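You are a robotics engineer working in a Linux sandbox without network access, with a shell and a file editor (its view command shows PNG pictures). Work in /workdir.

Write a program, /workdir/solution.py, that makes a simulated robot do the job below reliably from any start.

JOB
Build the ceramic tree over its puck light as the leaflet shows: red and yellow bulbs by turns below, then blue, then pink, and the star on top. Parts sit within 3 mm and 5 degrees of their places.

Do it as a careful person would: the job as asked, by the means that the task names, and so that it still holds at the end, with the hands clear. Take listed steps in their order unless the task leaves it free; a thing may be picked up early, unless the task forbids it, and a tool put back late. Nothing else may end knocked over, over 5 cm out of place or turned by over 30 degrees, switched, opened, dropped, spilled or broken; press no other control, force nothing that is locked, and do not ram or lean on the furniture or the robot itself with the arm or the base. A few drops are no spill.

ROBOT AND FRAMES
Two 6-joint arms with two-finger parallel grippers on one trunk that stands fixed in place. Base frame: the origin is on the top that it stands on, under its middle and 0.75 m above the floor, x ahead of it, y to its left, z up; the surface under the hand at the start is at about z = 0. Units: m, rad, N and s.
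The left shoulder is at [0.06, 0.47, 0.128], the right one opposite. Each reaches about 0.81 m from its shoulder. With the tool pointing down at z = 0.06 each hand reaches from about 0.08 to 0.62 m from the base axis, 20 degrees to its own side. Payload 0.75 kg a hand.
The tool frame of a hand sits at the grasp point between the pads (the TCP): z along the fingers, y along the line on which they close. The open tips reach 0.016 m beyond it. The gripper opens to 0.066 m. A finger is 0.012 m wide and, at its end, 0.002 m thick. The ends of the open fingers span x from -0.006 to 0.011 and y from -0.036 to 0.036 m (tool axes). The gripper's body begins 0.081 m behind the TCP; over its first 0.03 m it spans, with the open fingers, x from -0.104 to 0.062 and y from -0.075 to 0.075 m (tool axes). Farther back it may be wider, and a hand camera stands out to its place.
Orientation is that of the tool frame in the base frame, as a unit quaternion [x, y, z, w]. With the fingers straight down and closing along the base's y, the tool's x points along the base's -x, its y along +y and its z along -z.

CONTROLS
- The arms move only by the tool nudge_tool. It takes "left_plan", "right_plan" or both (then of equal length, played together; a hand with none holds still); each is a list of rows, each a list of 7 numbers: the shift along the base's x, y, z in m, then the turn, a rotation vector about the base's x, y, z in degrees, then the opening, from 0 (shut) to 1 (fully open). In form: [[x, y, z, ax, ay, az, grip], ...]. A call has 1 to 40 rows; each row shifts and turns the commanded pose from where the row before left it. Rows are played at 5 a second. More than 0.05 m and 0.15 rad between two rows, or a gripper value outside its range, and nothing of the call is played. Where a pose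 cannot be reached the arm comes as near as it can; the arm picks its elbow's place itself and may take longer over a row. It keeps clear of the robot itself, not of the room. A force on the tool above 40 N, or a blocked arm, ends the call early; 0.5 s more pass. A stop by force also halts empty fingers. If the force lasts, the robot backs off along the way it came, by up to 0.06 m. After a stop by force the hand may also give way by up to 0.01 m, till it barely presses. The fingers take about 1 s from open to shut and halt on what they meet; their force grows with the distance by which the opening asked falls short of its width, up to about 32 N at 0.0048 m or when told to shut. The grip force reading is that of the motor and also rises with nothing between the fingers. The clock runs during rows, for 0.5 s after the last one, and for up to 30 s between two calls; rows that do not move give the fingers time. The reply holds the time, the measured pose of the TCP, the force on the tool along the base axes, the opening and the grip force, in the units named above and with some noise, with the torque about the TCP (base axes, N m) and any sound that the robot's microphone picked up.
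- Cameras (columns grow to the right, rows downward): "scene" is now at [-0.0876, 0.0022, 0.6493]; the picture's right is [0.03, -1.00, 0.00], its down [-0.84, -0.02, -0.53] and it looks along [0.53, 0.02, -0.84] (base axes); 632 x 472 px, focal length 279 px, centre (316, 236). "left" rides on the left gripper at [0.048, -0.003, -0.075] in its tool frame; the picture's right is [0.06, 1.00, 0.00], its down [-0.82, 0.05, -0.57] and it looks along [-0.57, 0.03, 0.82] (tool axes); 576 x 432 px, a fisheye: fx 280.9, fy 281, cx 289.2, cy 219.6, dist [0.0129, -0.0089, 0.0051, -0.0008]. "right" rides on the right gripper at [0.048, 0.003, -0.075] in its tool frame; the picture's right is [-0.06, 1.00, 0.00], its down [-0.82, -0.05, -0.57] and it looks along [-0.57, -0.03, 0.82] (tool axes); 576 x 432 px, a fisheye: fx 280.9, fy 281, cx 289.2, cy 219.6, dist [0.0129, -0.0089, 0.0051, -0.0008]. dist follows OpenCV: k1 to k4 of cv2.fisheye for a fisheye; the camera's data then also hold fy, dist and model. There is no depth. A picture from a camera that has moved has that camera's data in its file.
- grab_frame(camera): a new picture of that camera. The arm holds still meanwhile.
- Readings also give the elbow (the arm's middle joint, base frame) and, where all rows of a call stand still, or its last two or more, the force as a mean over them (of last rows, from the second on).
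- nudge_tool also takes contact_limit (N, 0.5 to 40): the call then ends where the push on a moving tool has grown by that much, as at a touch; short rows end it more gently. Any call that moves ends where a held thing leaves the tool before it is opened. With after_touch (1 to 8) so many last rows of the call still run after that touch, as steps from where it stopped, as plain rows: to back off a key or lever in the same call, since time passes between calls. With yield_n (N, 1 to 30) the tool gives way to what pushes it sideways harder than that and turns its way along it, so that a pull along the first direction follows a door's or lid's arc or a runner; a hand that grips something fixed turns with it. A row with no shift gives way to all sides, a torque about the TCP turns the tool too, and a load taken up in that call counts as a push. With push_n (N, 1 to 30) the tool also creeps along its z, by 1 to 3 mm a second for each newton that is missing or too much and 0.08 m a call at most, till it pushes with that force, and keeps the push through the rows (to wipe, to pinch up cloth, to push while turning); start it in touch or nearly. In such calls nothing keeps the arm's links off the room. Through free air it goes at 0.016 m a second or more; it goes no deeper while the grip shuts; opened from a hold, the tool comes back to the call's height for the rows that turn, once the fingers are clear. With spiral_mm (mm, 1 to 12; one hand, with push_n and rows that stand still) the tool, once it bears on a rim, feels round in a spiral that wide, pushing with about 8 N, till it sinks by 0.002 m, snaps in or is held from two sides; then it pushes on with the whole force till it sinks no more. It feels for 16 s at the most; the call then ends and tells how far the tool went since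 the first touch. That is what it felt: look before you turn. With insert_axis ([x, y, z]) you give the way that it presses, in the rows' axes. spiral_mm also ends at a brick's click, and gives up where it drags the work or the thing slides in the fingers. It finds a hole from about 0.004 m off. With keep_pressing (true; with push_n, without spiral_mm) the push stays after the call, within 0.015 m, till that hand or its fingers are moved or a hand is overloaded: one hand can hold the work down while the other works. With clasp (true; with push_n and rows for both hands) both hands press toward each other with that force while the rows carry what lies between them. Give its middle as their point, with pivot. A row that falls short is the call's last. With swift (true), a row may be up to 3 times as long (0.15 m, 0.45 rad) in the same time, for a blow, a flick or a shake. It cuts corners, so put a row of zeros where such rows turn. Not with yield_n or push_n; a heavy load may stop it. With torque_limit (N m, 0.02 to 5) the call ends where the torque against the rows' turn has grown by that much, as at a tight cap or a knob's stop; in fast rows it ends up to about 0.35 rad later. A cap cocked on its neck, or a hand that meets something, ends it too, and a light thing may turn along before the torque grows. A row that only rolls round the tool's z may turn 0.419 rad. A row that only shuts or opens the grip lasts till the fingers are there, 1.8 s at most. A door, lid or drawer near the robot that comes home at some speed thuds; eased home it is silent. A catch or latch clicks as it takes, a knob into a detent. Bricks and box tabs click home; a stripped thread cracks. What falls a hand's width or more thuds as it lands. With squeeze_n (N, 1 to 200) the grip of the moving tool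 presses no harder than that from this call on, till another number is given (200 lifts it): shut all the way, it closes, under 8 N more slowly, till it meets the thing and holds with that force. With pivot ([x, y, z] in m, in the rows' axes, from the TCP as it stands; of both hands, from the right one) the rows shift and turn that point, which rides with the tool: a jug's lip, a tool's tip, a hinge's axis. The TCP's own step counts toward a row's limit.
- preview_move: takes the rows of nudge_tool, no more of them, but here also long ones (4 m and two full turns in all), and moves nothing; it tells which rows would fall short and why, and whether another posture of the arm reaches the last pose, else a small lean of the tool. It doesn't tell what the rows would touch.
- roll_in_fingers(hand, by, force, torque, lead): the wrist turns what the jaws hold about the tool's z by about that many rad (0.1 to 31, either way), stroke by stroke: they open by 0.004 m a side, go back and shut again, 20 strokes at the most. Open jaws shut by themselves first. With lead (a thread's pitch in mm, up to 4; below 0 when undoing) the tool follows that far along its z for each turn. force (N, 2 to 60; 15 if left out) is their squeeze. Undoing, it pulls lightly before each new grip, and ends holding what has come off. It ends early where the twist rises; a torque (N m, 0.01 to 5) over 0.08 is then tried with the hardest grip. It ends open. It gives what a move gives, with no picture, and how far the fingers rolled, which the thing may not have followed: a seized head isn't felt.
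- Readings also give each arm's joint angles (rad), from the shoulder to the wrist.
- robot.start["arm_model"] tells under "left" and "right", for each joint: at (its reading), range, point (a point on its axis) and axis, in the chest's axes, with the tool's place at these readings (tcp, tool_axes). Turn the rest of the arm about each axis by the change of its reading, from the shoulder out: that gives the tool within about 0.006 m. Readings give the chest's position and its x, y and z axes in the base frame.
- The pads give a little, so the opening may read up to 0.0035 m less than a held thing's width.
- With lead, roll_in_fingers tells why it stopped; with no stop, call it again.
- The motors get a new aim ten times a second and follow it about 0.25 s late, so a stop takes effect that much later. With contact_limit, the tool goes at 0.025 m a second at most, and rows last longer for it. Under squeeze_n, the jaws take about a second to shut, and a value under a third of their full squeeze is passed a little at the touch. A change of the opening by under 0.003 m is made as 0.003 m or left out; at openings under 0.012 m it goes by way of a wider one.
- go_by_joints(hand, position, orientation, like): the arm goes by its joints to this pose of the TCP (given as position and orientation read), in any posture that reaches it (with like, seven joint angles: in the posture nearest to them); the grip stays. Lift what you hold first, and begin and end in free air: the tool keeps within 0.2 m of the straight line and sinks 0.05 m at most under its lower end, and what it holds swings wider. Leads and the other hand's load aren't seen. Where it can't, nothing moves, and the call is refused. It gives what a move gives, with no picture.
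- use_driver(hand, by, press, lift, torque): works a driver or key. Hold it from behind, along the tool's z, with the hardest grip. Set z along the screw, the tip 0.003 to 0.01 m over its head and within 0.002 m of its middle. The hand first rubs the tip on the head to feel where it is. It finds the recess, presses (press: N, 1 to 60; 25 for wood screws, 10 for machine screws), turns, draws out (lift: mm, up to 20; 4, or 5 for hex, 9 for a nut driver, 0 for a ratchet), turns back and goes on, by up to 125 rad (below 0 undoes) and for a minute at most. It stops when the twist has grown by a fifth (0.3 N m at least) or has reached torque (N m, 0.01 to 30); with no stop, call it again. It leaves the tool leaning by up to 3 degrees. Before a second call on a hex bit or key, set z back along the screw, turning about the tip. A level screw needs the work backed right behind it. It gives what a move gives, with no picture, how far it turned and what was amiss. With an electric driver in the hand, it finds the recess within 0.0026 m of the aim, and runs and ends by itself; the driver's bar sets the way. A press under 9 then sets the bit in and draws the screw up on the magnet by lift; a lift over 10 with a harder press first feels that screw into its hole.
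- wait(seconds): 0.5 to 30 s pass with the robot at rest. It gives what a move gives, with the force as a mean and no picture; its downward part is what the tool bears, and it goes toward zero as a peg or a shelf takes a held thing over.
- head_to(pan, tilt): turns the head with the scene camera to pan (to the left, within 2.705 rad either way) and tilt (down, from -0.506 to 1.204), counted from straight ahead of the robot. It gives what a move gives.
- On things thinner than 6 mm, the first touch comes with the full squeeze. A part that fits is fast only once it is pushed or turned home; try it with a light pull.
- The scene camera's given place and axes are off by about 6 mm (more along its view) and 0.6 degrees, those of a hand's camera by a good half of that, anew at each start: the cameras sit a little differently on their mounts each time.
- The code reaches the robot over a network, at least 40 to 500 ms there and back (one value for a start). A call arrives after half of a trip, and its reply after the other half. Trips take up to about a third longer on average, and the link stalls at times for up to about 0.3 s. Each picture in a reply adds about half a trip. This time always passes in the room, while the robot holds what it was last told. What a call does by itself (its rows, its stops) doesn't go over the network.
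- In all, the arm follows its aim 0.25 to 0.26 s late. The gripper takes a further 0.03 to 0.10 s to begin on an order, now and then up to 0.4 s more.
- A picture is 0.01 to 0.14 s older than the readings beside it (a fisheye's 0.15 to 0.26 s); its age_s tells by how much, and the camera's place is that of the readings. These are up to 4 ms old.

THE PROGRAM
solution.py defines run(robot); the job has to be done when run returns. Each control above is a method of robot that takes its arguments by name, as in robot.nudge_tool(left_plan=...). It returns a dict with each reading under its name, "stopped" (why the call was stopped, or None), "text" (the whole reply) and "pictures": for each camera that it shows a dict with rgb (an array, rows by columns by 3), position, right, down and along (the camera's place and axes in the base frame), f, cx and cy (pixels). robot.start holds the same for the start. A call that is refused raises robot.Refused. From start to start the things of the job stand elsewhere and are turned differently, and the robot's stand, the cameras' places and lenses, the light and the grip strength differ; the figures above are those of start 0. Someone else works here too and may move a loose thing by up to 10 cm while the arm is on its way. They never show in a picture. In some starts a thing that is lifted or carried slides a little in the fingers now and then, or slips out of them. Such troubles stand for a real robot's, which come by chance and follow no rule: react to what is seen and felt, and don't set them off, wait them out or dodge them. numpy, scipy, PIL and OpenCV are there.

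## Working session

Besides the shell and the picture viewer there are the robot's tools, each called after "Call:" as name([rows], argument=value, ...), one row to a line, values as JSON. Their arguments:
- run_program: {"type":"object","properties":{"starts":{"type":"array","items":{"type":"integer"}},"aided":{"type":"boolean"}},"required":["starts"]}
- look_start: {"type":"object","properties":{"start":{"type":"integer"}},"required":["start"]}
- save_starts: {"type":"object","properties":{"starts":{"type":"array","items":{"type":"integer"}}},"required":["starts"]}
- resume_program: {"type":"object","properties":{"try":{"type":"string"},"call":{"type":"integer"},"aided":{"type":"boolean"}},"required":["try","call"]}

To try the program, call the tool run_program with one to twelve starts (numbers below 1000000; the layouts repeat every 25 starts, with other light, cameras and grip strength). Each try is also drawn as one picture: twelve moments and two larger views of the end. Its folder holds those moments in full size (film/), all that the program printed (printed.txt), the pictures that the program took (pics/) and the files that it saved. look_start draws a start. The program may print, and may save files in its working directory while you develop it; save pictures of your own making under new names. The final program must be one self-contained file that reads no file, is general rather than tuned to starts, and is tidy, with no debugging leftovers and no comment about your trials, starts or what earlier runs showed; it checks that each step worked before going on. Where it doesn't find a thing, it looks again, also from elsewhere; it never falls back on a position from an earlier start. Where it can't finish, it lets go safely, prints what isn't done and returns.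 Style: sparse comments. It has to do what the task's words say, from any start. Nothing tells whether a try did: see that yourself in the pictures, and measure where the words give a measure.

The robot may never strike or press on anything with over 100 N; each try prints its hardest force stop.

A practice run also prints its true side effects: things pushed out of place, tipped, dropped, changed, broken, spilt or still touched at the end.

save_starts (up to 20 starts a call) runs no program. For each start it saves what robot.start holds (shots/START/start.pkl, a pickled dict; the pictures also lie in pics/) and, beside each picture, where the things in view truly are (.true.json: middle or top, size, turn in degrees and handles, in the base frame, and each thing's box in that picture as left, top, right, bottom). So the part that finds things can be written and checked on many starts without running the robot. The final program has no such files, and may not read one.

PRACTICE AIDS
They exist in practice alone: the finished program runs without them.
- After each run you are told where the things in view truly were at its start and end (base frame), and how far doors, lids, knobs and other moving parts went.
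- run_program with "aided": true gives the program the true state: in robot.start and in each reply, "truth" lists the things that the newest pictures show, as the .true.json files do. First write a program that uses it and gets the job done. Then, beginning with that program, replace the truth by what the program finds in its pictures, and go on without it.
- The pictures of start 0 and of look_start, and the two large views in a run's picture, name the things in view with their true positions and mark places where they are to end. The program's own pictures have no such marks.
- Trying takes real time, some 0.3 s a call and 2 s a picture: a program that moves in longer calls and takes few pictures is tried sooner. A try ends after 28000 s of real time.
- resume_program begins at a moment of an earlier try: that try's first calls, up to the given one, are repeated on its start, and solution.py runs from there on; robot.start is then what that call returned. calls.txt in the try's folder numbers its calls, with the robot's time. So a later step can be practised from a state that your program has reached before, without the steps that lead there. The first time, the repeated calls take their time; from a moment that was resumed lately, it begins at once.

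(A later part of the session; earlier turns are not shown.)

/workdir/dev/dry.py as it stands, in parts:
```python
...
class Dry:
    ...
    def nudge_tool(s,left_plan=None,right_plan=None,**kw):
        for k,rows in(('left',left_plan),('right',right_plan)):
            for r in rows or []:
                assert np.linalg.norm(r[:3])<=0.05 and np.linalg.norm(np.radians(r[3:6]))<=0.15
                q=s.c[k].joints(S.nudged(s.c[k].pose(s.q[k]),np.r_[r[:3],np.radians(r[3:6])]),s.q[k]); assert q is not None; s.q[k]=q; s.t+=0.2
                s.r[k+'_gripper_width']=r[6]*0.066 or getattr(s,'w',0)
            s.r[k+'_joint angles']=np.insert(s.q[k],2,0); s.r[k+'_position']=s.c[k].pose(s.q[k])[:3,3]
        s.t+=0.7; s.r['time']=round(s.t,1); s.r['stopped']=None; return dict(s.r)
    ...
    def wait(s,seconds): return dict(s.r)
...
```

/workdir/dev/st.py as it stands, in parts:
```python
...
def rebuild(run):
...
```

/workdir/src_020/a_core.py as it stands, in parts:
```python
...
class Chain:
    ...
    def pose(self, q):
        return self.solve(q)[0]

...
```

```bash
cd /workdir; cat dev/full.py; cat dev/st.py; cat dev/h.py; cat mk.sh build.sh; ls runs/026_start23; wc runs/026_start23/log.txt; cat runs/026_start23/printed.txt | tail -30
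```

```text
wrap_log(Job, 'seated', lambda s, a, r, p: (a[1].name, a[1].socket[1], r))
_sink = Builder.sink
def sink(self, arm, T):
    r = _sink(self, arm, T); log('  SINK', arm.thing.name, r, md(difference(arm.T, T))); return r
_insert = Builder.insert
def insert(self, arm, T):
    r = _insert(self, arm, T); log('  SINK', arm.thing.name, r, md(difference(arm.T, T)))
    if not r: print('miss', arm.thing.name, arm.reply['time'])
    return r
Builder.sink, Builder.insert = sink, insert
_mc = measure_coloured
def measure_coloured(view, thing, T, *a):
    q, U = _mc(view, thing, T, *a)
    if sys._getframe(1).f_code.co_name in ('seated', 'sight'): log('   fit', thing.name, round(q, 2), md(difference(U, T)))
    return q, U
_attempt = Job.attempt
def attempt(self, step):
    def logged():
        name = getattr(step, 'func', step).__name__; log('STEP', name, [getattr(a, 'name', getattr(a, 'side', a)) for a in getattr(step, 'args', ())], self.right.reply['time'])
        try: r = step()
        except Trouble as t: log('TROUBLE', t); print(name, max(self.right.reply['time'], self.left.reply['time']), end=' '); raise
        if not r: print('redo', name, self.right.reply['time']); log('REDO')
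        return r
    _attempt(self, logged)
Job.attempt = attempt
_init, _run = Job.__init__, run
def init(self, robot):
    global JOB
    _init(self, robot); JOB = self
Job.__init__ = init
def run(robot):
    try: _run(Spy(robot))
    except Exception: print(traceback.format_exc()[-600:])
    dump(dict(calib=JOB.calibration.x, things=[(t.name, t.where, t.sure, t.T) for t in JOB.things]))
"""rebuild(run) -> Job with the things as they were at the end of a try"""
from h import *
import sol as S, re
src=open('/workdir/dev/dry.py').read(); exec(src[src.index('class Dry'):src.index('S.run(')])
def rebuild(run):
    V,X=load(run); i=int(run.split('start')[1])%25
    job=Job(Dry(i)); job.cards=spot_cards(View(job.robot.start['pictures']['scene']),classes(View(job.robot.start['pictures']['scene'])))
    for name,where,sure,T in X['things']:
        t=next((t for t in job.parts+[job.star] if t.name==name),None)
        if t is None: t=Bulb(name.split()[0]); job.bulbs.append(t)
        t.put(T,sure,where)
    for b in job.bulbs:
        if b.where=='tree': b.socket=min(((t,k) for t in job.tiers for k in range(len(t.colours))),key=lambda s:norm(s[0].seat(s[1])[:3,3]-b.place))
    if 'calib' in X: job.calibration.x[:24]=X['calib'][:24]
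    else:
        side=None
        for l in open(f'/workdir/runs/{run}/log.txt'):
            if l.startswith(' view'): side=l.split()[3]
            if 'note_holes' in l: job.calibration.x[getattr(job,side).index[:6]]=np.radians(eval(l[l.rindex('array(')+6:-3]))
    return job,V,X
import sys,pickle,time; sys.path[:0]=['/workdir','/workdir/dev']
from sol import *
import sol
from truth import *
np.set_printoptions(precision=3,suppress=True,linewidth=170)
class Fake:
    def __init__(s,start): s.start=start
def mkview(arm,e):
    arm.read(e['r']); v=View(e['pic'],arm.T@arm.mount); v.q,v.arm,v.tool,v.width=arm.q,arm,arm.T,arm.width; return v
def repose(v):
    a=v.arm; v.tool=a.chain.pose(v.q+a.offsets); v.T=v.tool@a.mount; return v
def bgr(v): return np.ascontiguousarray(np.clip(v.colours,0,255).astype('u1')[...,::-1])
def grid(ims,cols,out='/workdir/v/a.png'):
    ims=list(ims)
    while len(ims)%cols: ims.append(ims[0]*0)
    cv2.imwrite(out,np.vstack([np.hstack(ims[i:i+cols]) for i in range(0,len(ims),cols)]))
def crop(v,c,h,size,*sets):
    s=size/(2*h); M=np.array([[s,0,-(c[0]-h)*s],[0,s,-(c[1]-h)*s]]); im=cv2.warpAffine(bgr(v),M,(size,size),flags=cv2.INTER_CUBIC)
    for uv,col in zip(sets,[(0,255,0),(255,255,0),(0,0,255)]):
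        for p in np.reshape(uv,(-1,2)): cv2.circle(im,tuple(np.round((M@[p[0],p[1],1])*16).astype(int).tolist()),16,col,-1,cv2.LINE_AA,4)
    return im
def load(run):
    V,X=pickle.load(open(f'/workdir/runs/{run}/views.pkl','rb')); out=[]
    for d in V:
        v=View.__new__(View); v.__dict__.update(d); out.append(v)
        if v.rgb.ndim<3: v.rgb=cv2.imdecode(v.rgb,1)
    return out,X
#!/bin/sh
# mk.sh file... : solution.py = sources + dev hooks + the given files
cd /workdir && ./build.sh && cat dev/sol.py dev/hooks.py "$@" > solution.py && python3 -c "import ast;ast.parse(open('/workdir/solution.py').read())"
#!/bin/sh
cd /workdir && cat src/*.py > dev/sol.py && python3 -c "import ast;ast.parse(open('/workdir/dev/sol.py').read())"
calls.txt
film
film.png
log.txt
pics
printed.txt
solution.py
views.pkl
 1436 14328 81926 runs/026_start23/log.txt
fit_tier 216.0 Trouble: the large tier cannot be put in place as it is held.
Trouble: the left arm was stopped: stopped in row 4 (left hand): the arm was blocked; the commanded pose is now the measured one.
Trouble: the left arm was stopped: stopped in row 8 (left hand): the arm was blocked; the commanded pose is now the measured one.
fit_bulb 616.1 Trouble: the blue bulb cannot be taken where it lies.
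fit_bulb 616.1 Trouble: the blue bulb cannot be taken where it lies.
fit_bulb 616.1 Trouble: the blue bulb cannot be taken where it lies.
fit_bulb 616.1 Trouble: the blue bulb cannot be taken where it lies.
fit_bulb 616.1 Trouble: the blue bulb cannot be taken where it lies.
fit_bulb 616.1 Trouble: the blue bulb cannot be taken where it lies.
fit_bulb 616.1 Trouble: the blue bulb cannot be taken where it lies.
fit_bulb 616.1 Trouble: the blue bulb cannot be taken where it lies.
Gave up: a step failed again and again. Not done: bulbs of the medium tier, small tier, bulbs of the small tier, star.
```

```bash
cd /workdir; cat dev/hooks.py; n=$(grep -n "STEP fit_tier" runs/026_start23/log.txt | head -1 | cut -d: -f1); sed -n "$n,+110p" runs/026_start23/log.txt | cut -c1-260
```

```text
# ---- development hooks
import pickle, time, traceback, sys
np.set_printoptions(precision=1, suppress=True, linewidth=190)
VIEWS, MOVES, LOG = [], [], open('log.txt', 'w', buffering=1)
def log(*a): print(*a, file=LOG)
def mm(v): return np.round(np.asarray(v) * 1000, 1)
def md(d): return np.round(np.r_[d[:3] * 1000, np.degrees(d[3:])], 1)
_look, _follow = Arm.look, Arm.follow
def _logged(self):
    p0, t0 = self.place, self.reply['time']; v = _look(self); got = GOT[0]
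    VIEWS.append(dict(tag=sys._getframe(1).f_code.co_name + '/' + sys._getframe(2).f_code.co_name, rgb=cv2.imencode('.png', v.rgb)[1], focal=v.focal, centre=v.centre, dist=v.dist, T=v.T, tool=v.tool,
                      width=v.width, side=self.side, q=v.q, held=self.held, thing=self.thing and self.thing.name, time=self.reply['time'], truth=got.get('truth')))
    v.n = len(VIEWS) - 1; log(' view', v.n, VIEWS[-1]['tag'], self.side, self.reply['time'], 'dt %.1f' % (self.reply['time'] - t0), 'crept', mm(self.place - p0)); return v
def _followed(self, path, *a, **k):
    q0 = self.q.copy()
    try: _follow(self, path, *a, **k)
    finally:
        e = difference(self.chain.pose(self.q), self.chain.pose(path[-1])) if path else np.zeros(6)
        f = sys._getframe(2)
        MOVES.append(dict(side=self.side, q0=q0, path=path, aim=self.aim.copy(), q=self.q.copy(), free=k.get('free', True), thing=self.thing and self.thing.name, by=f.f_code.co_name, e=e, T=self.T, time=self.reply['time']))
        log('   move', f.f_code.co_name, self.side[0], mm(self.place), 'err', md(e), 'w %.1f' % (self.width * 1000), 'F', self.force, self.reply['time'], self.reply.get('sound') or '', self.reply['stopped'] or '')
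Arm.look, Arm.follow = _logged, _followed
def wrap_log(cls, name, show):
    f = getattr(cls, name)
    def g(self, *a, **k):
        pre = show(self, a, None, None); r = f(self, *a, **k); log(' ', name, show(self, a, r, pre)); return r
    setattr(cls, name, g)
def _pose(t): return None if t.T is None else md(difference(t.T, np.eye(4)))
wrap_log(Bench, 'note_holes', lambda s, a, r, p: (a[1].name, r, _pose(a[1]), np.degrees(a[0].arm.offsets)))
wrap_log(Bench, 'note_base', lambda s, a, r, p: (r, _pose(s.base)))
wrap_log(Bench, 'sight', lambda s, a, r, p: a[1].T if r is None else (a[1].name, r, _pose(a[1]), 'moved', md(difference(a[1].T, p))))
wrap_log(Builder, 'measure_held', lambda s, a, r, p: a[0].arm.held if r is None else (r, 'grip point', mm(apply(a[0].arm.held, a[0].arm.thing.grip_height * UP)), 'change', md(difference(a[0].arm.held, p))))
_find_seat, _turn = Builder.find_seat, Bench.turn
def find_seat(self, view, tier, k):
    r = _find_seat(self, view, tier, k); VIEWS[-1].update(seen=r, held2=view.arm.held, seat=tier.seat(k)); log('  find_seat', r is not None and mm(r[:3, 3] - tier.seat(k)[:3, 3])); return r
def turn(self, tier, angle):
    log('  TURNED', tier.name, round(np.degrees(angle), 1)); abs(angle) > 2.2 * DEG and print('turned', tier.name, round(np.degrees(angle), 1), self.right.reply['time']); _turn(self, tier, angle)
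Builder.find_seat, Bench.turn = find_seat, turn
wrap_log(Builder, 'plan', lambda s, a, r, p: r and (a[0].name, round(r[0], 2), r[1] and r[1].side, r[1] and round(180 - np.degrees(tilt_of(r[2])))))
GOT = [{}]
class Spy:
    def __init__(s, r): s.r = r
    def __getattr__(s, k): return getattr(s.r, k)
    def grab_frame(s, **k): GOT[0] = s.r.grab_frame(**k); return GOT[0]
def dump(extra=None):
    pickle.dump((VIEWS, dict(extra or {}, moves=MOVES)), open('views.pkl', 'wb'))
STEP fit_tier ['large tier'] 156.9
   move travel l [330.  288.5 161. ] err [ 0.1 -1.7  1.5 -0.  -0.3 -0.1] w 66.0 F [ 1.5 -1.2  1.1] 198.8  
 view 35 look_at/inspect left 198.8 dt 0.0 crept [0. 0. 0.]
  note_holes ('large tier', True, array([319.7, 296.9,  -0.2,   0. ,   0.1,  26.5]), array([ 0.6,  0.4, -0.2, -1. , -1.3, -0.2]))
  sight ('large tier', True, array([319.7, 296.9,  -0.2,   0. ,   0.1,  26.5]), 'moved', array([-0.1, -0. , -0.1,  0. ,  0. ,  0. ]))
  plan ('large tier', np.float64(0.57), 'left', 10)
   move travel l [321.  297.1 113. ] err [ 1.   0.2  1.  -0.2 -0.   0.2] w 59.2 F [ 2.  -1.3 -0.1] 200.7  
 view 36 approach/pick left 200.7 dt 0.0 crept [0. 0. 0.]
  note_holes ('large tier', True, array([319.8, 296.8,  -0.2,  -0. ,   0.1,  26.4]), array([ 0.6,  0.3, -0.2, -1.1, -1.4, -0.3]))
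  sight ('large tier', True, array([319.8, 296.8,  -0.2,  -0. ,   0.1,  26.4]), 'moved', array([ 0.1, -0. , -0. , -0. , -0. , -0.1]))
   move settle l [319.  297.6 102. ] err [-1.   0.8 -1.   0.2  0.3 -0. ] w 59.2 F [ 1.   0.5 -0.6] 202.7  
   move close_on l [319.5 296.9  80.7] err [-0.6  0.1 -0.3  0.1  0.2 -0.1] w 59.2 F [ 0.7 -1.3  0.6] 204.3  
   move settle l [319.7 297.   76.5] err [-0.4  0.2 -0.4  0.   0.1 -0.1] w 59.2 F [ 1.2 -0.1  0. ] 205.5  
   move close_on l [319.7 296.9  76.5] err [0. 0. 0. 0. 0. 0.] w 43.9 F [ 0.7 -1.1  0.9] 206.9  
   move pick l [319.5 297.   88.5] err [-0.5  0.2 -0.5 -0.2 -0.  -0.2] w 43.9 F [ 0.2 -0.8 -5.2] 208.4  
   move pick l [319.  296.6 112.7] err [-1.  -0.2  0.7 -0.  -0.1 -0.1] w 43.9 F [-0.9 -0.6 -4.9] 209.8  
 view 37 install/fit_tier left 209.8 dt 0.0 crept [0. 0. 0.]
  measure_held (True, 'grip point', array([ 3.4,  0. , 12.3]), 'change', array([ 0. ,  0.1,  2.5, -0.1, -1.6,  0. ]))
   move travel l [312.7 -52.  155.5] err [-0.4  0.2  6.3 -0.6 -0.  -0.2] w 43.5 F [-0.1  0.7 -3.5] 214.8  
 view 38 aim/lower left 216.0 dt 1.2 crept [ 0.1 -0.1 -0.1]
  measure_held (True, 'grip point', array([ 6.8,  0. , 16.6]), 'change', array([ 0.7, -0. ,  4.7,  0. , -2.4,  0. ]))
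TROUBLE the large tier cannot be put in place as it is held
   move recover l [312.7 -52.1 155.3] err [0. 0. 0. 0. 0. 0.] w 43.5 F [-0.2 -0.2 -4.1] 217.0  
   move travel l [300.3 -29.7 133.1] err [ 123.4 -125.4   12.5    1.5    1.3   -0.7] w 43.9 F [-2.5  6.4 -4.1] 218.6  stopped in row 4 (left hand): the arm was blocked; the commanded pose is now the measured one
   move recover l [301.2 -30.5 132.4] err [0. 0. 0. 0. 0. 0.] w 43.5 F [-3.4  6.7 -5.1] 219.4  
   move travel l [257.2  14.  126.8] err [ 79.9 -81.7   6.5   7.9   3.9  -0.6] w 43.9 F [-3.6  4.5 -3.2] 222.4  stopped in row 8 (left hand): the arm was blocked; the commanded pose is now the measured one
   move recover l [259.2  12.5 124.2] err [0. 0. 0. 0. 0. 0.] w 43.9 F [-4.4  8.1 -1.9] 223.2  
   move recover l [263.2   8.8 166.8] err [ 4.  -3.7  7.5 -0.9 -0.4  0.1] w 43.5 F [-2.1  4.9 -6.1] 225.1  
   move travel l [183.1  90.1 124.5] err [ 5.6 -5.6  2.7 -0.6 -0.3 -0. ] w 43.2 F [ 0.9 -2.1 -4.2] 227.1  
   move set_down l [177.1  96.5  86.8] err [-0.4  0.8  3.  -0.5 -0.  -0.1] w 43.2 F [-0.1  0.4 -3.6] 230.0  
   move let_go l [177.1  96.5  86.8] err [ 0.  0. -0.  0. -0.  0.] w 43.2 F [ 0.2 -0.8 -3.9] 231.0  
   move let_go l [177.1  96.6  86.9] err [0. 0. 0. 0. 0. 0.] w 55.1 F [ 0.5 -0.7 -0.4] 232.2  
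   move let_go l [177.1  97.2 124.1] err [-0.   0.6  2.2 -0.3 -0.   0.3] w 55.1 F [-0.4  1.  -1.4] 234.5  
STEP fit_tier ['large tier'] 156.9
   move travel l [180.2  88.2 160.5] err [ 1.6 -0.4  1.  -0.2  0.1  0.1] w 66.0 F [ 0.7 -0.7  1.5] 236.1  
 view 39 look_at/inspect left 236.1 dt 0.0 crept [0. 0. 0.]
  note_holes ('large tier', True, array([180.5,  93.7,   0.2,  -0. ,   0. ,  -8.1]), array([ 0.6,  0.4, -0.2, -1.1, -1.4, -0.2]))
  sight ('large tier', True, array([180.5,  93.7,   0.2,  -0. ,   0. ,  -8.1]), 'moved', array([ 5.5, -6.3,  0.2, -0. ,  0. , -8.1]))
  plan ('large tier', np.float64(0.45), 'right', 10)
   move travel l [340.  450.5 299.7] err [-0.1 -0.8 -0.3  0.1  0.  -0.2] w 66.0 F [-0.1 -0.2 -1.7] 240.6  
   move travel r [178.8  93.9 114.3] err [-1.8 -0.   2.   0.1 -0.2 -0. ] w 59.2 F [-1.2 -3.7 -1.6] 245.5  
 view 40 approach/pick right 246.6 dt 1.1 crept [0.2 0.1 0.1]
  note_holes ('large tier', True, array([180.2,  93.4,  -0.2,  -0.1,   0. ,  -7.5]), array([-0.2, -0.3,  0.2,  0.1, -0.4, -1.2]))
  sight ('large tier', True, array([180.2,  93.4,  -0.2,  -0.1,   0. ,  -7.5]), 'moved', array([-0.2, -0.3, -0.4, -0. ,  0. ,  0.6]))
   move settle r [180.7  93.1 101.4] err [ 0.3 -0.6 -1.6 -0.3  0.  -0.2] w 59.2 F [-0.9 -4.5 -0.8] 248.6  
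   move close_on r [181.   94.3  78.1] err [ 0.6  0.7 -2.8 -0.1 -0.1  0.1] w 59.2 F [1.4 4.1 1. ] 250.2  
   move close_on r [180.5  94.1  77.7] err [0. 0. 0. 0. 0. 0.] w 43.9 F [ 1.3  1.7 -0.1] 251.6  
   move pick r [180.3  93.4  83. ] err [-0.  -0.3 -6.  -0.3  0.1  0. ] w 43.9 F [ 0.1  2.5 -5.3] 253.0  
   move pick r [180.6  93.2 108.4] err [ 0.3 -0.5 -3.6 -0.3 -0.   0.2] w 43.9 F [ 0.4  0.4 -5.9] 254.7  
 view 41 install/fit_tier right 255.8 dt 1.1 crept [0.  0.1 0.5]
  measure_held (True, 'grip point', array([ 2.9,  0. , 11.5]), 'change', array([ 0.3,  0. ,  0.3, -0. , -0. ,  0. ]))
   move travel r [311.8 -49.7 154.3] err [-1.   0.3  6.1  0.6 -0.2 -0.2] w 43.9 F [-0.1  1.2 -3.7] 259.8  
 view 42 aim/lower right 259.8 dt 0.0 crept [0. 0. 0.]
  measure_held (True, 'grip point', array([ 3. ,  0. , 11.5]), 'change', array([-0.,  0.,  0., -0., -0.,  0.]))
   move lower r [313.8 -50.2 137.3] err [ 1.1 -0.2  2.   0.2 -0.5 -0.2] w 43.9 F [ 0.8  0.9 -3. ] 262.1  
   move settle r [312.2 -50.6 134.3] err [-0.5 -0.7  1.   0.1 -0.   0.1] w 43.9 F [ 0.1 -1.  -5.2] 263.5  
   move sink r [312.8 -50.  114.5] err [ 0.1 -0.   1.2  0.3 -0.1  0.1] w 43.9 F [-1.9 -1.5 -2.2] 266.0  
  SINK large tier True [ 0.1 -0.   1.2  0.2 -0.1  0.1]
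   move let_go r [313.  -50.1 114.5] err [ 0.2 -0.1  0.  -0.1 -0.1  0. ] w 43.9 F [-0.5 -1.9  0.9] 267.0  
   move let_go r [312.6 -50.9 114.3] err [0. 0. 0. 0. 0. 0.] w 55.8 F [-1.  -2.4 -1. ] 269.1  
   move let_go r [313.  -50.3 143.5] err [ 0.4  0.6 -5.8 -0.4  0.2  0.1] w 55.8 F [-0.5  1.  -0.4] 271.3  
 view 43 install/fit_tier right 271.3 dt 0.0 crept [0. 0. 0.]
  note_holes ('large tier', True, array([312.3, -51.4,  35.7,   0. ,  -0. ,   0.1]), array([-0.2, -0.3,  0.2,  0.1, -0.4, -1.2]))
  sight ('large tier', True, array([312.3, -51.4,  35.7,   0. ,  -0. ,   0.1]), 'moved', array([-0. , -0.6,  0.7,  0. , -0. ,  0.1]))
   move travel r [307.3 -58.5 197.1] err [ 0.1  1.3 -0.7 -0.2  0.1 -0.2] w 65.6 F [1.2 3.8 1.5] 273.0  
 view 44 look_at/fit_tier right 273.0 dt 0.0 crept [0. 0. 0.]
  note_holes ('large tier', True, array([312.2, -51.3,  35.8,  -0.1,   0.1,   0.2]), array([-0.2, -0.2,  0.2,  0.1, -0.4, -1.1]))
  sight ('large tier', True, array([312.2, -51.3,  35.8,  -0.1,   0.1,   0.2]), 'moved', array([-0.1,  0.1,  0.1, -0.1,  0.1,  0. ]))
   move travel r [318.  -60.9 201. ] err [-0.3 -2.   3.1  0.2  0.1 -0.1] w 65.6 F [-2.8 -3.4 -2.3] 276.3  
 view 45 look_at/fit_tier right 276.3 dt 0.0 crept [0. 0. 0.]
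  note_holes ('large tier', True, array([312.4, -51. ,  35.9,  -0.1,  -0.1,   0.1]), array([-0.2, -0.2,  0.1,  0. , -0.3, -1.1]))
  sight ('large tier', True, array([312.4, -51. ,  35.9,  -0.1,  -0.1,   0.1]), 'moved', array([ 0.2,  0.3,  0.1, -0. , -0.1, -0. ]))
   move travel r [301.2 -48.6 195.4] err [-1.5  0.5 -2.6 -0.2  0.3  0.1] w 65.6 F [-0.6 -2.2 -1.1] 281.6  
 view 46 look_at/fit_tier right 281.6 dt 0.0 crept [0. 0. 0.]
  note_holes ('large tier', True, array([312.2, -51.1,  35.8,  -0.1,   0.1,   0.1]), array([-0.2, -0.2,  0.1,  0. , -0.3, -1. ]))
  sight ('large tier', True, array([312.2, -51.1,  35.8,  -0.1,   0.1,   0.1]), 'moved', array([-0.2, -0. , -0.1, -0. ,  0.2, -0. ]))
STEP fit_bulbs [] 281.6
STEP fit_bulb ['large tier'] 281.6
  plan ('red bulb', np.float64(1.05), 'right', 10)
  plan ('red bulb', np.float64(0.21), 'right', 0)
  plan ('red bulb', np.float64(0.18), 'right', 0)
  plan ('red bulb', np.float64(1.05), 'right', 10)
  plan ('red bulb', np.float64(1.05), 'right', 10)
   move travel r [215.  -67.1  65. ] err [ 0.1  1.2 -0.7  0.   0.2  0. ] w 27.9 F [-0.2  2.6  0. ] 285.4  
 view 47 approach/pick right 285.4 dt 0.0 crept [0. 0. 0.]
   fit red bulb 0.79 [ 0.6 -0.7 -0.   0.   0.   0. ]
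   fit red bulb 0.78 [ 0.6 -0.7  0.   0.   0.   0. ]
  sight ('red bulb', np.True_, array([215.3, -69.1,   0. ,   0. ,   0. ,   0. ]), 'moved', array([ 0.6, -0.7,  0. ,  0. ,  0. ,  0. ]))
   move settle r [216.2 -69.5  56.7] err [ 0.7 -0.5  0.  -0.2 -0.  -0. ] w 27.9 F [0.3 2.3 0.6] 287.3  
   move close_on r [213.7 -70.8  35.3] err [-1.7 -1.7  0.7 -0.   0.  -0.2] w 27.9 F [-0.1 -3.6 -0.1] 289.0  
   move settle r [215.4 -67.6  31.4] err [-0.1  1.4  0.7  0.3 -0.1  0.1] w 27.9 F [-0.3 -0.2  0.1] 290.2  
   move settle r [216.1 -69.7  30.4] err [ 0.7 -0.6 -0.2 -0.1 -0.1 -0.1] w 27.9 F [ 0.5 -0.8 -0.4] 291.4  
   move close_on r [215.6 -69.6  30.4] err [0. 0. 0. 0. 0. 0.] w 11.6 F [ 0.1 -0.3  0.6] 293.3  
   move pick r [215.1 -70.   40. ] err [-0.3 -1.  -2.6 -0.4  0.1 -0.1] w 11.6 F [-1.3 -2.  -1.6] 294.7  
   move pick r [215.6 -68.9  64.3] err [ 0.2  0.2 -1.4 -0.3 -0.1  0. ] w 11.6 F [0.3 1.7 0.1] 296.3  
   move travel r [392.8 -51.1  99.2] err [ 1.  -0.2 -0.3  0.2 -0.  -0.2] w 11.6 F [2.2 2.2 0.6] 302.2  
 view 48 aim/lower right 302.2 dt 0.0 crept [0. 0. 0.]
  measure_held (True, 'grip point', array([ 2.5,  0. , 10.9]), 'change', array([0.7, 0. , 0.7, 0. , 0. , 0. ]))
  find_seat [ 0.3  0.2 -0. ]
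   move lower r [390.9 -50.3  87.5] err [-1.8  0.3  0.2 -0.1  0.3  0.2] w 11.6 F [ 0.2 -0.5  0.2] 304.3  
   move settle r [393.3 -50.8  85.3] err [ 0.6 -0.2 -0.   0.  -0.  -0. ] w 11.6 F [-1.2 -0.8 -0.4] 305.6  
   move insert r [391.7 -51.4  80.3] err [-1.  -0.9  0.  -0.1  0.1 -0.1] w 11.6 F [-2.1 -3.4 -1.3] 307.0  
   move insert r [391.6 -51.2  77.1] err [-1.1 -0.6  0.3 -0.1  0.1 -0. ] w 11.6 F [-1.  -0.6  0.4] 308.6  
   move insert r [391.6 -51.1  73.7] err [-1.1 -0.6 -0.1  0.   0.1  0.1] w 11.6 F [-2.2 -3.9 -1.1] 310.1  
  SINK red bulb True [-1.1 -0.5  1.4  0.   0.1  0.1]
   move let_go r [392.1 -51.5  73.9] err [0. 0. 0. 0. 0. 0.] w 23.5 F [-0.2 -1.6  0.2] 311.7  
   move let_go r [392.4 -51.1 105.6] err [ 0.3  0.4 -3.3 -0.3  0.2 -0.2] w 23.5 F [1.9 3.  0.2] 313.9  
 view 49 install/fit_ornament right 313.9 dt 0.0 crept [0. 0. 0.]
   fit red bulb 0.69 [-0.6 -0.3  0.   0.   0.   0. ]
  seated ('red bulb', 0, True)
STEP fit_bulb ['large tier'] 313.9
```

View /workdir/runs/026_start23/film.png

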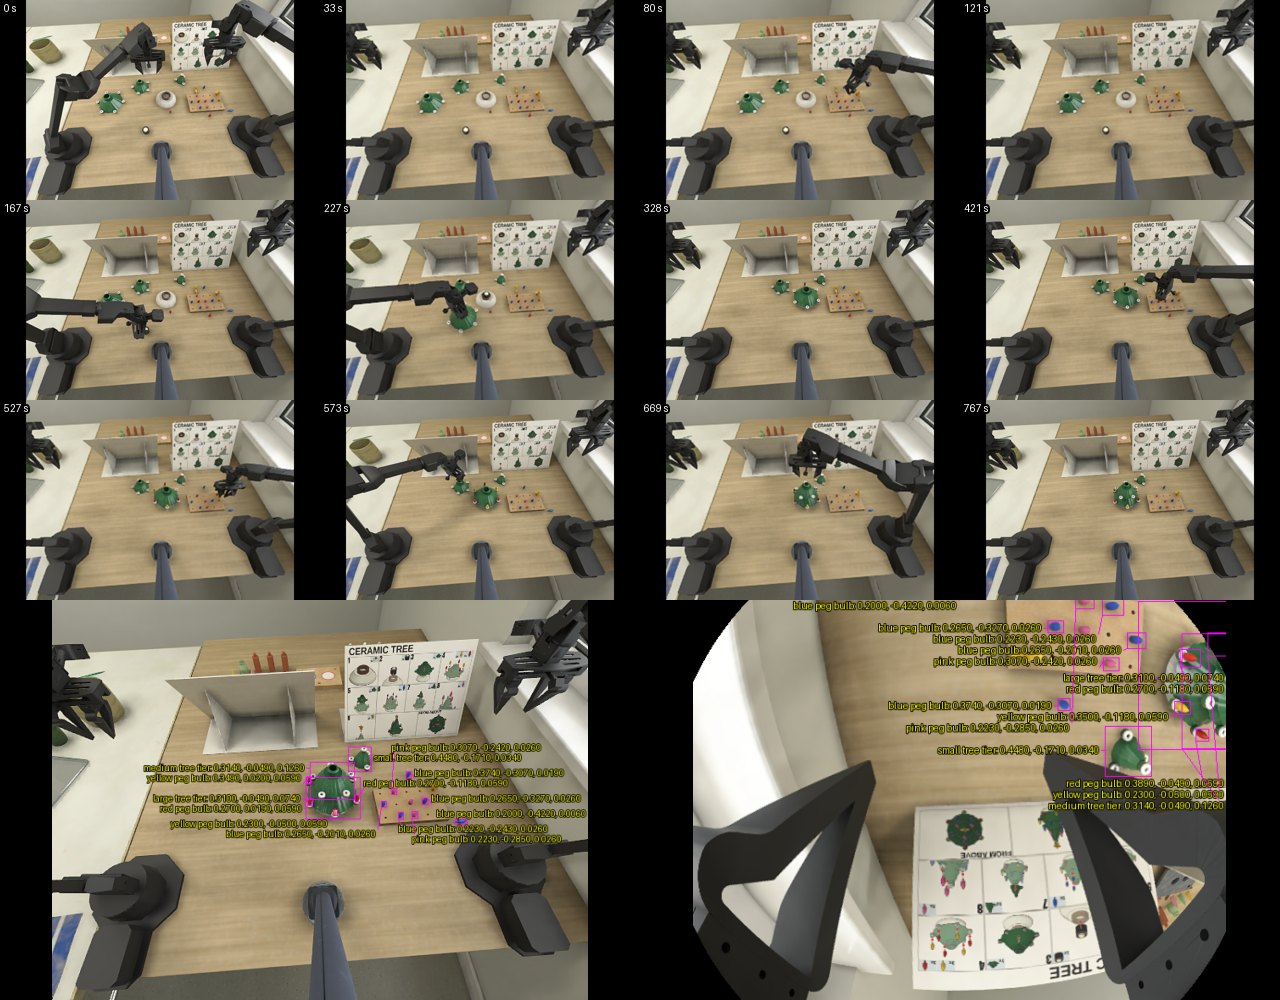

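```bash
cd /workdir/dev; cat > t60.py <<'E'
from st import *
job,V,X=rebuild('026_start23')
for m in X['moves']:
    if 214<m['time']<228 and len(m['path']):
        a=getattr(job,m['side']); print(m['by'],m['time'])
        print(np.array([a.chain.pose(q+a.offsets)[:3,3]*1000 for q in m['path']]).round(0))
E
python3 t60.py; grep -n "puck" ../runs/026_start23/log.txt | cut -c1-200 | head -20; cat ../src/a_core.py
```

```text
travel 214.8
[[319. 297. 135.]
 [319. 297. 157.]
 [319. 297. 179.]
 [319. 297. 179.]
 [317. 267. 179.]
 [316. 238. 179.]
 [314. 209. 179.]
 [312. 179. 179.]
 [311. 150. 179.]
 [309. 121. 179.]
 [307.  92. 179.]
 [305.  62. 179.]
 [304.  33. 179.]
 [302.   4. 179.]
 [300. -25. 179.]
 [300. -25. 179.]
 [307. -39. 164.]
 [313. -52. 149.]]
travel 218.6
[[306. -39. 170.]
 [300. -25. 185.]
 [300. -25. 185.]
 [279.  -5. 185.]
 [259.  15. 185.]
 [239.  35. 185.]
 [218.  55. 185.]
 [198.  75. 185.]
 [178.  95. 185.]
 [178.  95. 185.]
 [178.  96. 153.]
 [178.  96. 122.]]
travel 222.4
[[299. -26. 162.]
 [297. -22. 192.]
 [297. -22. 192.]
 [277.  -2. 192.]
 [257.  17. 192.]
 [237.  37. 192.]
 [217.  56. 192.]
 [198.  76. 192.]
 [178.  95. 192.]
 [178.  95. 192.]
 [178.  95. 169.]
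 [178.  96. 145.]
 [178.  96. 122.]]
recover 225.1
[[259.  12. 133.]
 [259.  12. 141.]
 [259.  12. 150.]
 [259.  12. 159.]]
travel 227.1
[[246.  26. 158.]
 [229.  43. 149.]
 [212.  61. 140.]
 [195.  78. 131.]
 [178.  96. 122.]]
117:STEP fit_puck [] 153.6
121:  sight ('puck light', True, array([117.7,  75.5,   0. ,   0. ,   0. ,   0. ]), 'moved', array([ 7.7, 16.1,  0. ,  0. ,  0. ,  0. ]))
122:  plan ('puck light', np.float64(1.19), 'left', 10)
125:  sight ('puck light', True, array([117.4,  74.7,   0. ,   0. ,   0. ,   0. ]), 'moved', array([-0.2, -0.7,  0. ,  0. ,  0. ,  0. ]))
140:  SINK puck light True [-0.2 -1.3  1.  -0.1 -0.   0.1]
144: view 34 install/fit_puck left 195.3 dt 1.1 crept [ 0.  -0.2  0.4]
145:  sight ('puck light', True, array([312.9, -52.3,  35. ,   0. ,   0. ,   0. ]), 'moved', array([ 0.6, -1.4,  0. ,  0. ,  0. ,  0. ]))
"""Builds the ceramic tree: puck light, three tiers, fourteen bulbs and the star.

Each arm calibrates its joint offsets and camera mount on the holes of the tiers and the rack.
Poses named in this file are true poses in the base frame (4 x 4); only Arm deals in readings.
"""
import itertools
import re
from contextlib import suppress
from functools import cached_property, partial

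import cv2
import numpy as np
from scipy import ndimage
from scipy.spatial.transform import Rotation

cv2.setNumThreads(1)

MM = 0.001
DEG = np.pi / 180
UP = np.array([0.0, 0.0, 1.0])
FULL_OPENING = 0.066
TIP = 0.016
WOOD = np.array([200, 172, 130], np.float32)


class Trouble(Exception):
    """A step went wrong and may be tried again."""


class OutOfReach(Trouble):
    """A move was not made."""


class GiveUp(Exception):
    """The job cannot be finished."""


# ---------------------------------------------------------------- geometry

def rot(v):
    return cv2.Rodrigues(np.asarray(v, float))[0]


def rotvec(R):
    return Rotation.from_matrix(R).as_rotvec()


def frame(p=(0, 0, 0), R=None):
    T = np.eye(4)
    T[:3, 3] = p
    if R is not None:
        T[:3, :3] = R
    return T


def inv(T):
    return frame(-T[:3, :3].T @ T[:3, 3], T[:3, :3].T)


def apply(T, X):
    return np.asarray(X) @ T[:3, :3].T + T[:3, 3]


def shifted(T, d):
    return frame(T[:3, 3] + d, T[:3, :3])


def nudged(T, x):
    """T shifted by x[:3] and turned about its own origin by x[3:]."""
    return frame(T[:3, 3] + x[:3], rot(x[3:]) @ T[:3, :3])


def difference(A, B):
    return np.r_[A[:3, 3] - B[:3, 3], rotvec(A[:3, :3] @ B[:3, :3].T)]


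def upright(p, yaw=0.0):
    return frame(p, rot([0, 0, yaw]))


def tool_pose(p, yaw, pitch=0.0):
    """Fingers down, the camera looking toward yaw; pitch swings the fingers that way too."""
    return frame(p, rot([0, 0, yaw]) @ rot([0, -pitch, 0]) @ np.diag([-1.0, 1.0, -1.0]))


def yaw_of(T):
    return np.arctan2(T[1, 0] - T[0, 1], T[0, 0] + T[1, 1])


def tilt_of(T):
    return np.arccos(np.clip(T[2, 2], -1, 1))


def wrap(a, period=2 * np.pi):
    return (a + period / 2) % period - period / 2


def norm(v):
    return np.linalg.norm(v, axis=-1)


def unit(v):
    return v / (norm(v)[..., None] + 1e-12)


def heading(a):
    return np.stack([np.cos(a), np.sin(a), 0 * a], -1)


def circle(r, z, n):
    return r * heading(np.arange(n) * 2 * np.pi / n) + z * UP


def derivative(f, x, f0, step=1e-6):
    return np.stack([(f(x + d) - f0) / step for d in step * np.eye(len(x))], -1)


class Chain:
    """Kinematics of one arm."""
    JOINTS = [0, 1, 3, 4, 5, 6]

    def __init__(self, model, chest):
        self.zero = np.array(model['at'])[self.JOINTS]
        self.range = np.array(model['range'])[self.JOINTS]
        self.points = np.array(model['point'])[self.JOINTS] + chest
        self.axes = unit(np.array(model['axis'])[self.JOINTS])
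        axes = Rotation.from_matrix(np.array(model['tool_axes']).T).as_matrix()
        self.tool = frame(np.array(model['tcp']) + chest, axes)
        self.shoulder = self.points[1]

    def solve(self, q):
        """The tool's pose, its Jacobian and the joints' places."""
        R, t = np.eye(3), np.zeros(3)
        axes, points = np.empty((6, 3)), np.empty((6, 3))
        for i in range(6):
            axes[i], points[i] = R @ self.axes[i], R @ self.points[i] + t
            R = R @ rot(self.axes[i] * (q[i] - self.zero[i]))
            t = points[i] - R @ self.points[i]
        T = frame(t, R) @ self.tool
        return T, np.vstack([np.cross(axes, T[:3, 3] - points).T, axes.T]), points

    def pose(self, q):
        return self.solve(q)[0]

    def joints(self, T, q):
        """Joint angles near q that give the pose T, or None."""
        for _ in range(25):
            now, J, _ = self.solve(q)
            e = np.r_[T[:3, 3] - now[:3, 3], cv2.Rodrigues(T[:3, :3] @ now[:3, :3].T)[0].ravel()]
            if np.abs(e).max() < 2e-5:
                return q
            d = np.linalg.solve(J.T @ J + 1e-6 * np.eye(6), J.T @ e)
            q = q + d * min(1.0, 0.4 / np.abs(d).max())
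        return None

    def posture(self, T, stretch):
        """The elbow-up joint angles for the pose T, or None."""
        upper, fore = norm(self.points[2] - self.shoulder), norm(self.points[4] - self.points[2])
        reach = T[:3, 3] - norm(self.tool[:3, 3] - self.points[4]) * T[:3, 2] - self.shoulder
        span = norm(reach)
        if not 0.09 < span < stretch * (upper + fore) or norm(reach[:2]) < 0.07:
            return None
        bend = np.arccos(span / (upper + fore))
        q = np.array([np.sign(self.axes[0, 2]) * np.arctan2(reach[1], reach[0]),
                      np.pi / 2 - np.arctan2(reach[2], norm(reach[:2])) - bend, 2 * bend, 0, 0, 0])
        for joint, column in ((4, 2), (3, 2), (5, 0)):
            now, J, _ = self.solve(q)
            axis, a, b = J[3:, joint], now[:3, column], T[:3, column]
            if joint == 4:
                q[4] = np.arccos(np.clip(J[3:, 3] @ b * np.sign(J[3:, 3] @ a), -1, 1))
            else:
                q[joint] = np.arctan2(np.cross(a, b) @ axis, a @ b - (a @ axis) * (b @ axis))
        return self.joints(T, q)

    def margin(self, q):
        return min((q - self.range[:, 0]).min(), (self.range[:, 1] - q).min())


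# ---------------------------------------------------------------- pictures

class View:
    """A picture with the pose of its camera."""

    def __init__(self, picture, T=None):
        self.rgb = picture['rgb']
        self.focal = np.array([picture['f'], picture.get('fy', picture['f'])])
        self.centre = np.array([picture['cx'], picture['cy']])
        self.dist = np.array(picture['dist']) if picture.get('model') == 'fisheye' else None
        axes = np.array([picture['right'], picture['down'], picture['along']]).T
        self.T = frame(picture['position'], Rotation.from_matrix(axes).as_matrix()) if T is None else T

    @property
    def eye(self):
        return self.T[:3, 3]

    @cached_property
    def colours(self):
        """The picture, balanced so that the table top has the colour WOOD."""
        h, w = self.rgb.shape[:2]
        uv = np.mgrid[4:w:8, 4:h:8].reshape(2, -1).T
        X, c = self.on_level(uv, 0.0), self.rgb[uv[:, 1], uv[:, 0]].astype(np.float32)
        a, b = chroma(c)
        wood = (np.abs(X[:, 0] - 0.25) < 0.3) & (np.abs(X[:, 1]) < 0.55) & (np.hypot(a, b) < 0.17) & (c[:, 1] > 60)
        return self.rgb * (WOOD / np.median(c[wood], axis=0) if wood.sum() > 40 else np.float32(1))

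    @cached_property
    def masks(self):
        return colour_masks(self.colours)

    def steepness(self, p):
        return unit(self.eye - p)[..., 2]

    def _stretch(self, angle):
        a = angle * angle
        k = self.dist
        return 1 + a * (k[0] + a * (k[1] + a * (k[2] + a * k[3])))

    def project(self, X, T=None):
        T = self.T if T is None else T
        d = (np.asarray(X) - T[:3, 3]) @ T[:3, :3]
        if self.dist is None:
            return self.centre + self.focal * d[..., :2] / np.maximum(d[..., 2:], 1e-3)
        r = np.hypot(d[..., 0], d[..., 1]) + 1e-12
        angle = np.minimum(np.arctan2(r, d[..., 2]), 1.6)
        return self.centre + self.focal * d[..., :2] * (angle * self._stretch(angle) / r)[..., None]

    def rays(self, uv):
        m = (np.asarray(uv, float) - self.centre) / self.focal
        if self.dist is None:
            d = unit(np.concatenate([m, np.ones_like(m[..., :1])], -1))
        else:
            r = norm(m)[..., None] + 1e-12
            angle = r / self._stretch(r / self._stretch(r))
            d = np.concatenate([m / r * np.sin(angle), np.cos(angle)], -1)
        return d @ self.T[:3, :3].T

    def on_level(self, uv, z):
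        d = self.rays(uv)
        return self.eye + d * (z - self.eye[2]) / np.minimum(d[..., 2:], -1e-3)

    def inside(self, uv, border=3):
        h, w = self.rgb.shape[:2]
        ok = (uv[..., 0] > border) & (uv[..., 0] < w - 1 - border)
        ok &= (uv[..., 1] > border) & (uv[..., 1] < h - 1 - border)
        return ok if self.dist is None else ok & (norm(uv - self.centre) < 1.02 * self.focal[0] - border)

    def flatten(self, image, T, half, step):
        """The image as seen on the xy plane of T (rows along x), and where that is in view."""
        g = np.arange(-half, half + step / 2, step)
        X = np.stack([*np.meshgrid(g, g, indexing='ij'), np.zeros((len(g), len(g)))], -1)
        uv = self.project(apply(T, X)).astype(np.float32)
        return cv2.remap(image, uv[..., 0], uv[..., 1], cv2.INTER_LINEAR), self.inside(uv), X


def chroma(colours):
    """How much redder and how much bluer than wood."""
    c = np.log(colours + 8) - np.log(WOOD + 8)
    return c[..., 0] - c[..., 1], c[..., 2] - c[..., 1]


def sample(image, uv):
    at = [uv[..., 1].ravel(), uv[..., 0].ravel()]
    return ndimage.map_coordinates(image, at, order=1, mode='nearest').reshape(uv.shape[:-1])


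def find_edges(image, uv, normals, reach):
    """Offset and strength of the steepest rise along each normal."""
    t = np.arange(-reach - 2, reach + 2.01, 0.5)
    v = sample(image, uv[:, None] + normals[:, None] * t[:, None])
    rise, t = v[:, 4:] - v[:, :-4], t[2:-2]
    k, rows = rise[:, 2:-2].argmax(1) + 2, np.arange(len(uv))
    near = np.stack([rise[rows, k + j] for j in range(-2, 3)], 1)
    w = np.clip(near - 0.3 * near[:, 2:3], 0, None) + 1e-9
    return t[k] + 0.5 * (w @ np.arange(-2, 3)) / w.sum(1), near[:, 2]


def fit_outline(image, outline, x, sigma, reaches, least, mean=None):
    """Moves the parameters x until outline(x), pixels with normals, lies on rising edges.

    Returns them with their information matrix and the share of the outline that was found.
    """
    start, prior = x.copy() if mean is None else mean, np.diag(np.asarray(sigma, float) ** -2)
    for reach in reaches:
        uv, normals = outline(x)
        offset, strength = find_edges(image, uv, normals, reach)
        J = np.einsum('nij,ni->nj', derivative(lambda y: outline(y)[0], x, uv), normals)
        step = np.zeros(len(x))
        for scale in (reach, reach / 2, reach / 4, reach / 5):
            w = (strength > least) / (1 + ((offset - J @ step) / scale) ** 2)
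            H = J.T @ (J * w[:, None]) + prior
            step = np.linalg.solve(H, J.T @ (w * offset) + prior @ (start - x))
        x = x + step
    return x, H, np.mean((strength > least) & (np.abs(offset - J @ step) < 0.8))
```

```bash
cd /workdir/dev; cat > t60.py <<'E'
from st import *
job,V,X=rebuild('026_start23')
for m in X['moves']:
    if 214<m['time']<228 and len(m['path']):
        a=getattr(job,m['side']); print(m['by'],m['time'],'q0',m['q0'],'q',m['q'])
        print(np.array(m['path'])[-18:])
E
python3 t60.py; grep -n -B3 -A6 "218.6" ../runs/026_start23/calls.txt | cut -c1-400
```

```text
travel 214.8 q0 [ 0.579 -0.189  2.185  0.019  0.994  0.007] q [1.111 0.779 0.607 0.014 1.623 0.073]
[[ 0.579 -0.219  2.135  0.019  1.073  0.007]
 [ 0.579 -0.242  2.08   0.019  1.152  0.007]
 [ 0.579 -0.259  2.02   0.019  1.228  0.007]
 [ 0.579 -0.259  2.02   0.019  1.228  0.007]
 [ 0.66  -0.205  1.968  0.012  1.23   0.048]
 [ 0.732 -0.146  1.907  0.007  1.234  0.079]
 [ 0.797 -0.083  1.838  0.004  1.243  0.102]
 [ 0.854 -0.016  1.76   0.002  1.257  0.117]
 [ 0.904  0.056  1.672  0.001  1.276  0.126]
 [ 0.949  0.13   1.574  0.001  1.301  0.128]
 [ 0.989  0.21   1.465  0.002  1.334  0.126]
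 [ 1.025  0.295  1.342  0.003  1.375  0.119]
 [ 1.057  0.388  1.2    0.005  1.426  0.108]
 [ 1.086  0.493  1.03   0.007  1.493  0.094]
 [ 1.112  0.62   0.813  0.01   1.585  0.078]
 [ 1.112  0.62   0.813  0.01   1.585  0.078]
 [ 1.112  0.697  0.726  0.01   1.595  0.078]
 [ 1.112  0.788  0.611  0.01   1.62   0.077]]
travel 218.6 q0 [1.111 0.779 0.607 0.014 1.623 0.073] q [1.113 0.708 0.805 0.016 1.583 0.075]
[[ 1.111  0.69   0.721  0.014  1.599  0.073]
 [ 1.111  0.613  0.806  0.014  1.59   0.073]
 [ 1.111  0.613  0.806  0.014  1.59   0.073]
 [ 1.13   0.488  1.018  0.012  1.512  0.094]
 [ 1.151  0.384  1.184  0.01   1.459  0.117]
 [ 1.175  0.291  1.325  0.007  1.42   0.143]
 [ 1.202  0.205  1.449  0.003  1.391  0.171]
 [ 1.233  0.123  1.559 -0.     1.371  0.203]
 [ 1.267  0.045  1.659 -0.004  1.358  0.238]
 [ 1.267  0.045  1.659 -0.004  1.358  0.238]
 [ 1.267  0.064  1.743 -0.005  1.255  0.241]
 [ 1.267  0.094  1.815 -0.006  1.153  0.244]]
travel 222.4 q0 [1.112 0.715 0.796 0.016 1.586 0.075] q [1.155 0.547 1.108 0.01  1.561 0.119]
[[ 1.112  0.703  0.716  0.016  1.678  0.075]
 [ 1.112  0.712  0.598  0.016  1.787  0.075]
 [ 1.112  0.712  0.598  0.016  1.787  0.075]
 [ 1.131  0.543  0.896  0.013  1.652  0.096]
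 [ 1.153  0.42   1.099  0.01   1.566  0.119]
 [ 1.176  0.314  1.263  0.007  1.502  0.144]
 [ 1.203  0.218  1.404  0.003  1.452  0.172]
 [ 1.233  0.128  1.528 -0.     1.412  0.203]
 [ 1.267  0.042  1.639 -0.004  1.381  0.238]
 [ 1.267  0.042  1.639 -0.004  1.381  0.238]
 [ 1.267  0.054  1.704 -0.005  1.305  0.24 ]
 [ 1.267  0.071  1.762 -0.005  1.229  0.242]
 [ 1.267  0.094  1.815 -0.006  1.153  0.244]]
recover 225.1 q0 [1.153 0.563 1.089 0.01  1.571 0.119] q [1.148 0.569 0.937 0.01  1.7   0.115]
[[1.153 0.561 1.064 0.01  1.599 0.119]
 [1.153 0.559 1.038 0.01  1.627 0.119]
 [1.153 0.559 1.009 0.01  1.655 0.118]
 [1.153 0.559 0.979 0.01  1.685 0.118]]
travel 227.1 q0 [1.148 0.569 0.937 0.01  1.7   0.115] q [ 1.258  0.106  1.79  -0.007  1.155  0.234]
[[ 1.168  0.445  1.173  0.007  1.56   0.137]
 [ 1.189  0.343  1.364  0.004  1.442  0.16 ]
 [ 1.213  0.253  1.529  0.001  1.338  0.186]
 [ 1.239  0.171  1.678 -0.003  1.242  0.213]
 [ 1.267  0.094  1.815 -0.006  1.153  0.244]]
178-178 216.0 s wait
179-179 216.1 s grab_frame
180-180 217.0 s nudge_tool
181:181 218.6 s nudge_tool
182-182 219.4 s nudge_tool
183-183 222.4 s nudge_tool
184-184 223.2 s nudge_tool
185-185 225.1 s nudge_tool
186-186 227.1 s nudge_tool
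187-187 230.0 s nudge_tool
```

```bash
cd /workdir; cat > solution.py <<'E'
import numpy as np
def run(robot):
    def show(tag, r):
        print(tag, r['time'], np.round(np.array(r['left_position'])*1000,1), r['left_joint angles'][1], r['left_joint angles'][3], r['left_wrist_force'], r['stopped'])
    show('start', robot.start)
    def go(rows):
        show('go', robot.nudge_tool(left_plan=[[x/1000,y/1000,z/1000,0,0,0,0] for x,y,z in rows]))
        for _ in range(4): show('  w', robot.wait(seconds=0.5))
    go([(-12,24,0)])
    go([(0,0,30)])
    go([(0,0,-30)])
    go([(0,0,6)]*5)
    go([(-12,24,0)]*2)
    go([(0,0,30)])
E
cat runs/026_start23/calls.txt | head -3
```

```text
1 3.9 s nudge_tool
2 6.1 s nudge_tool
3 6.2 s grab_frame
```

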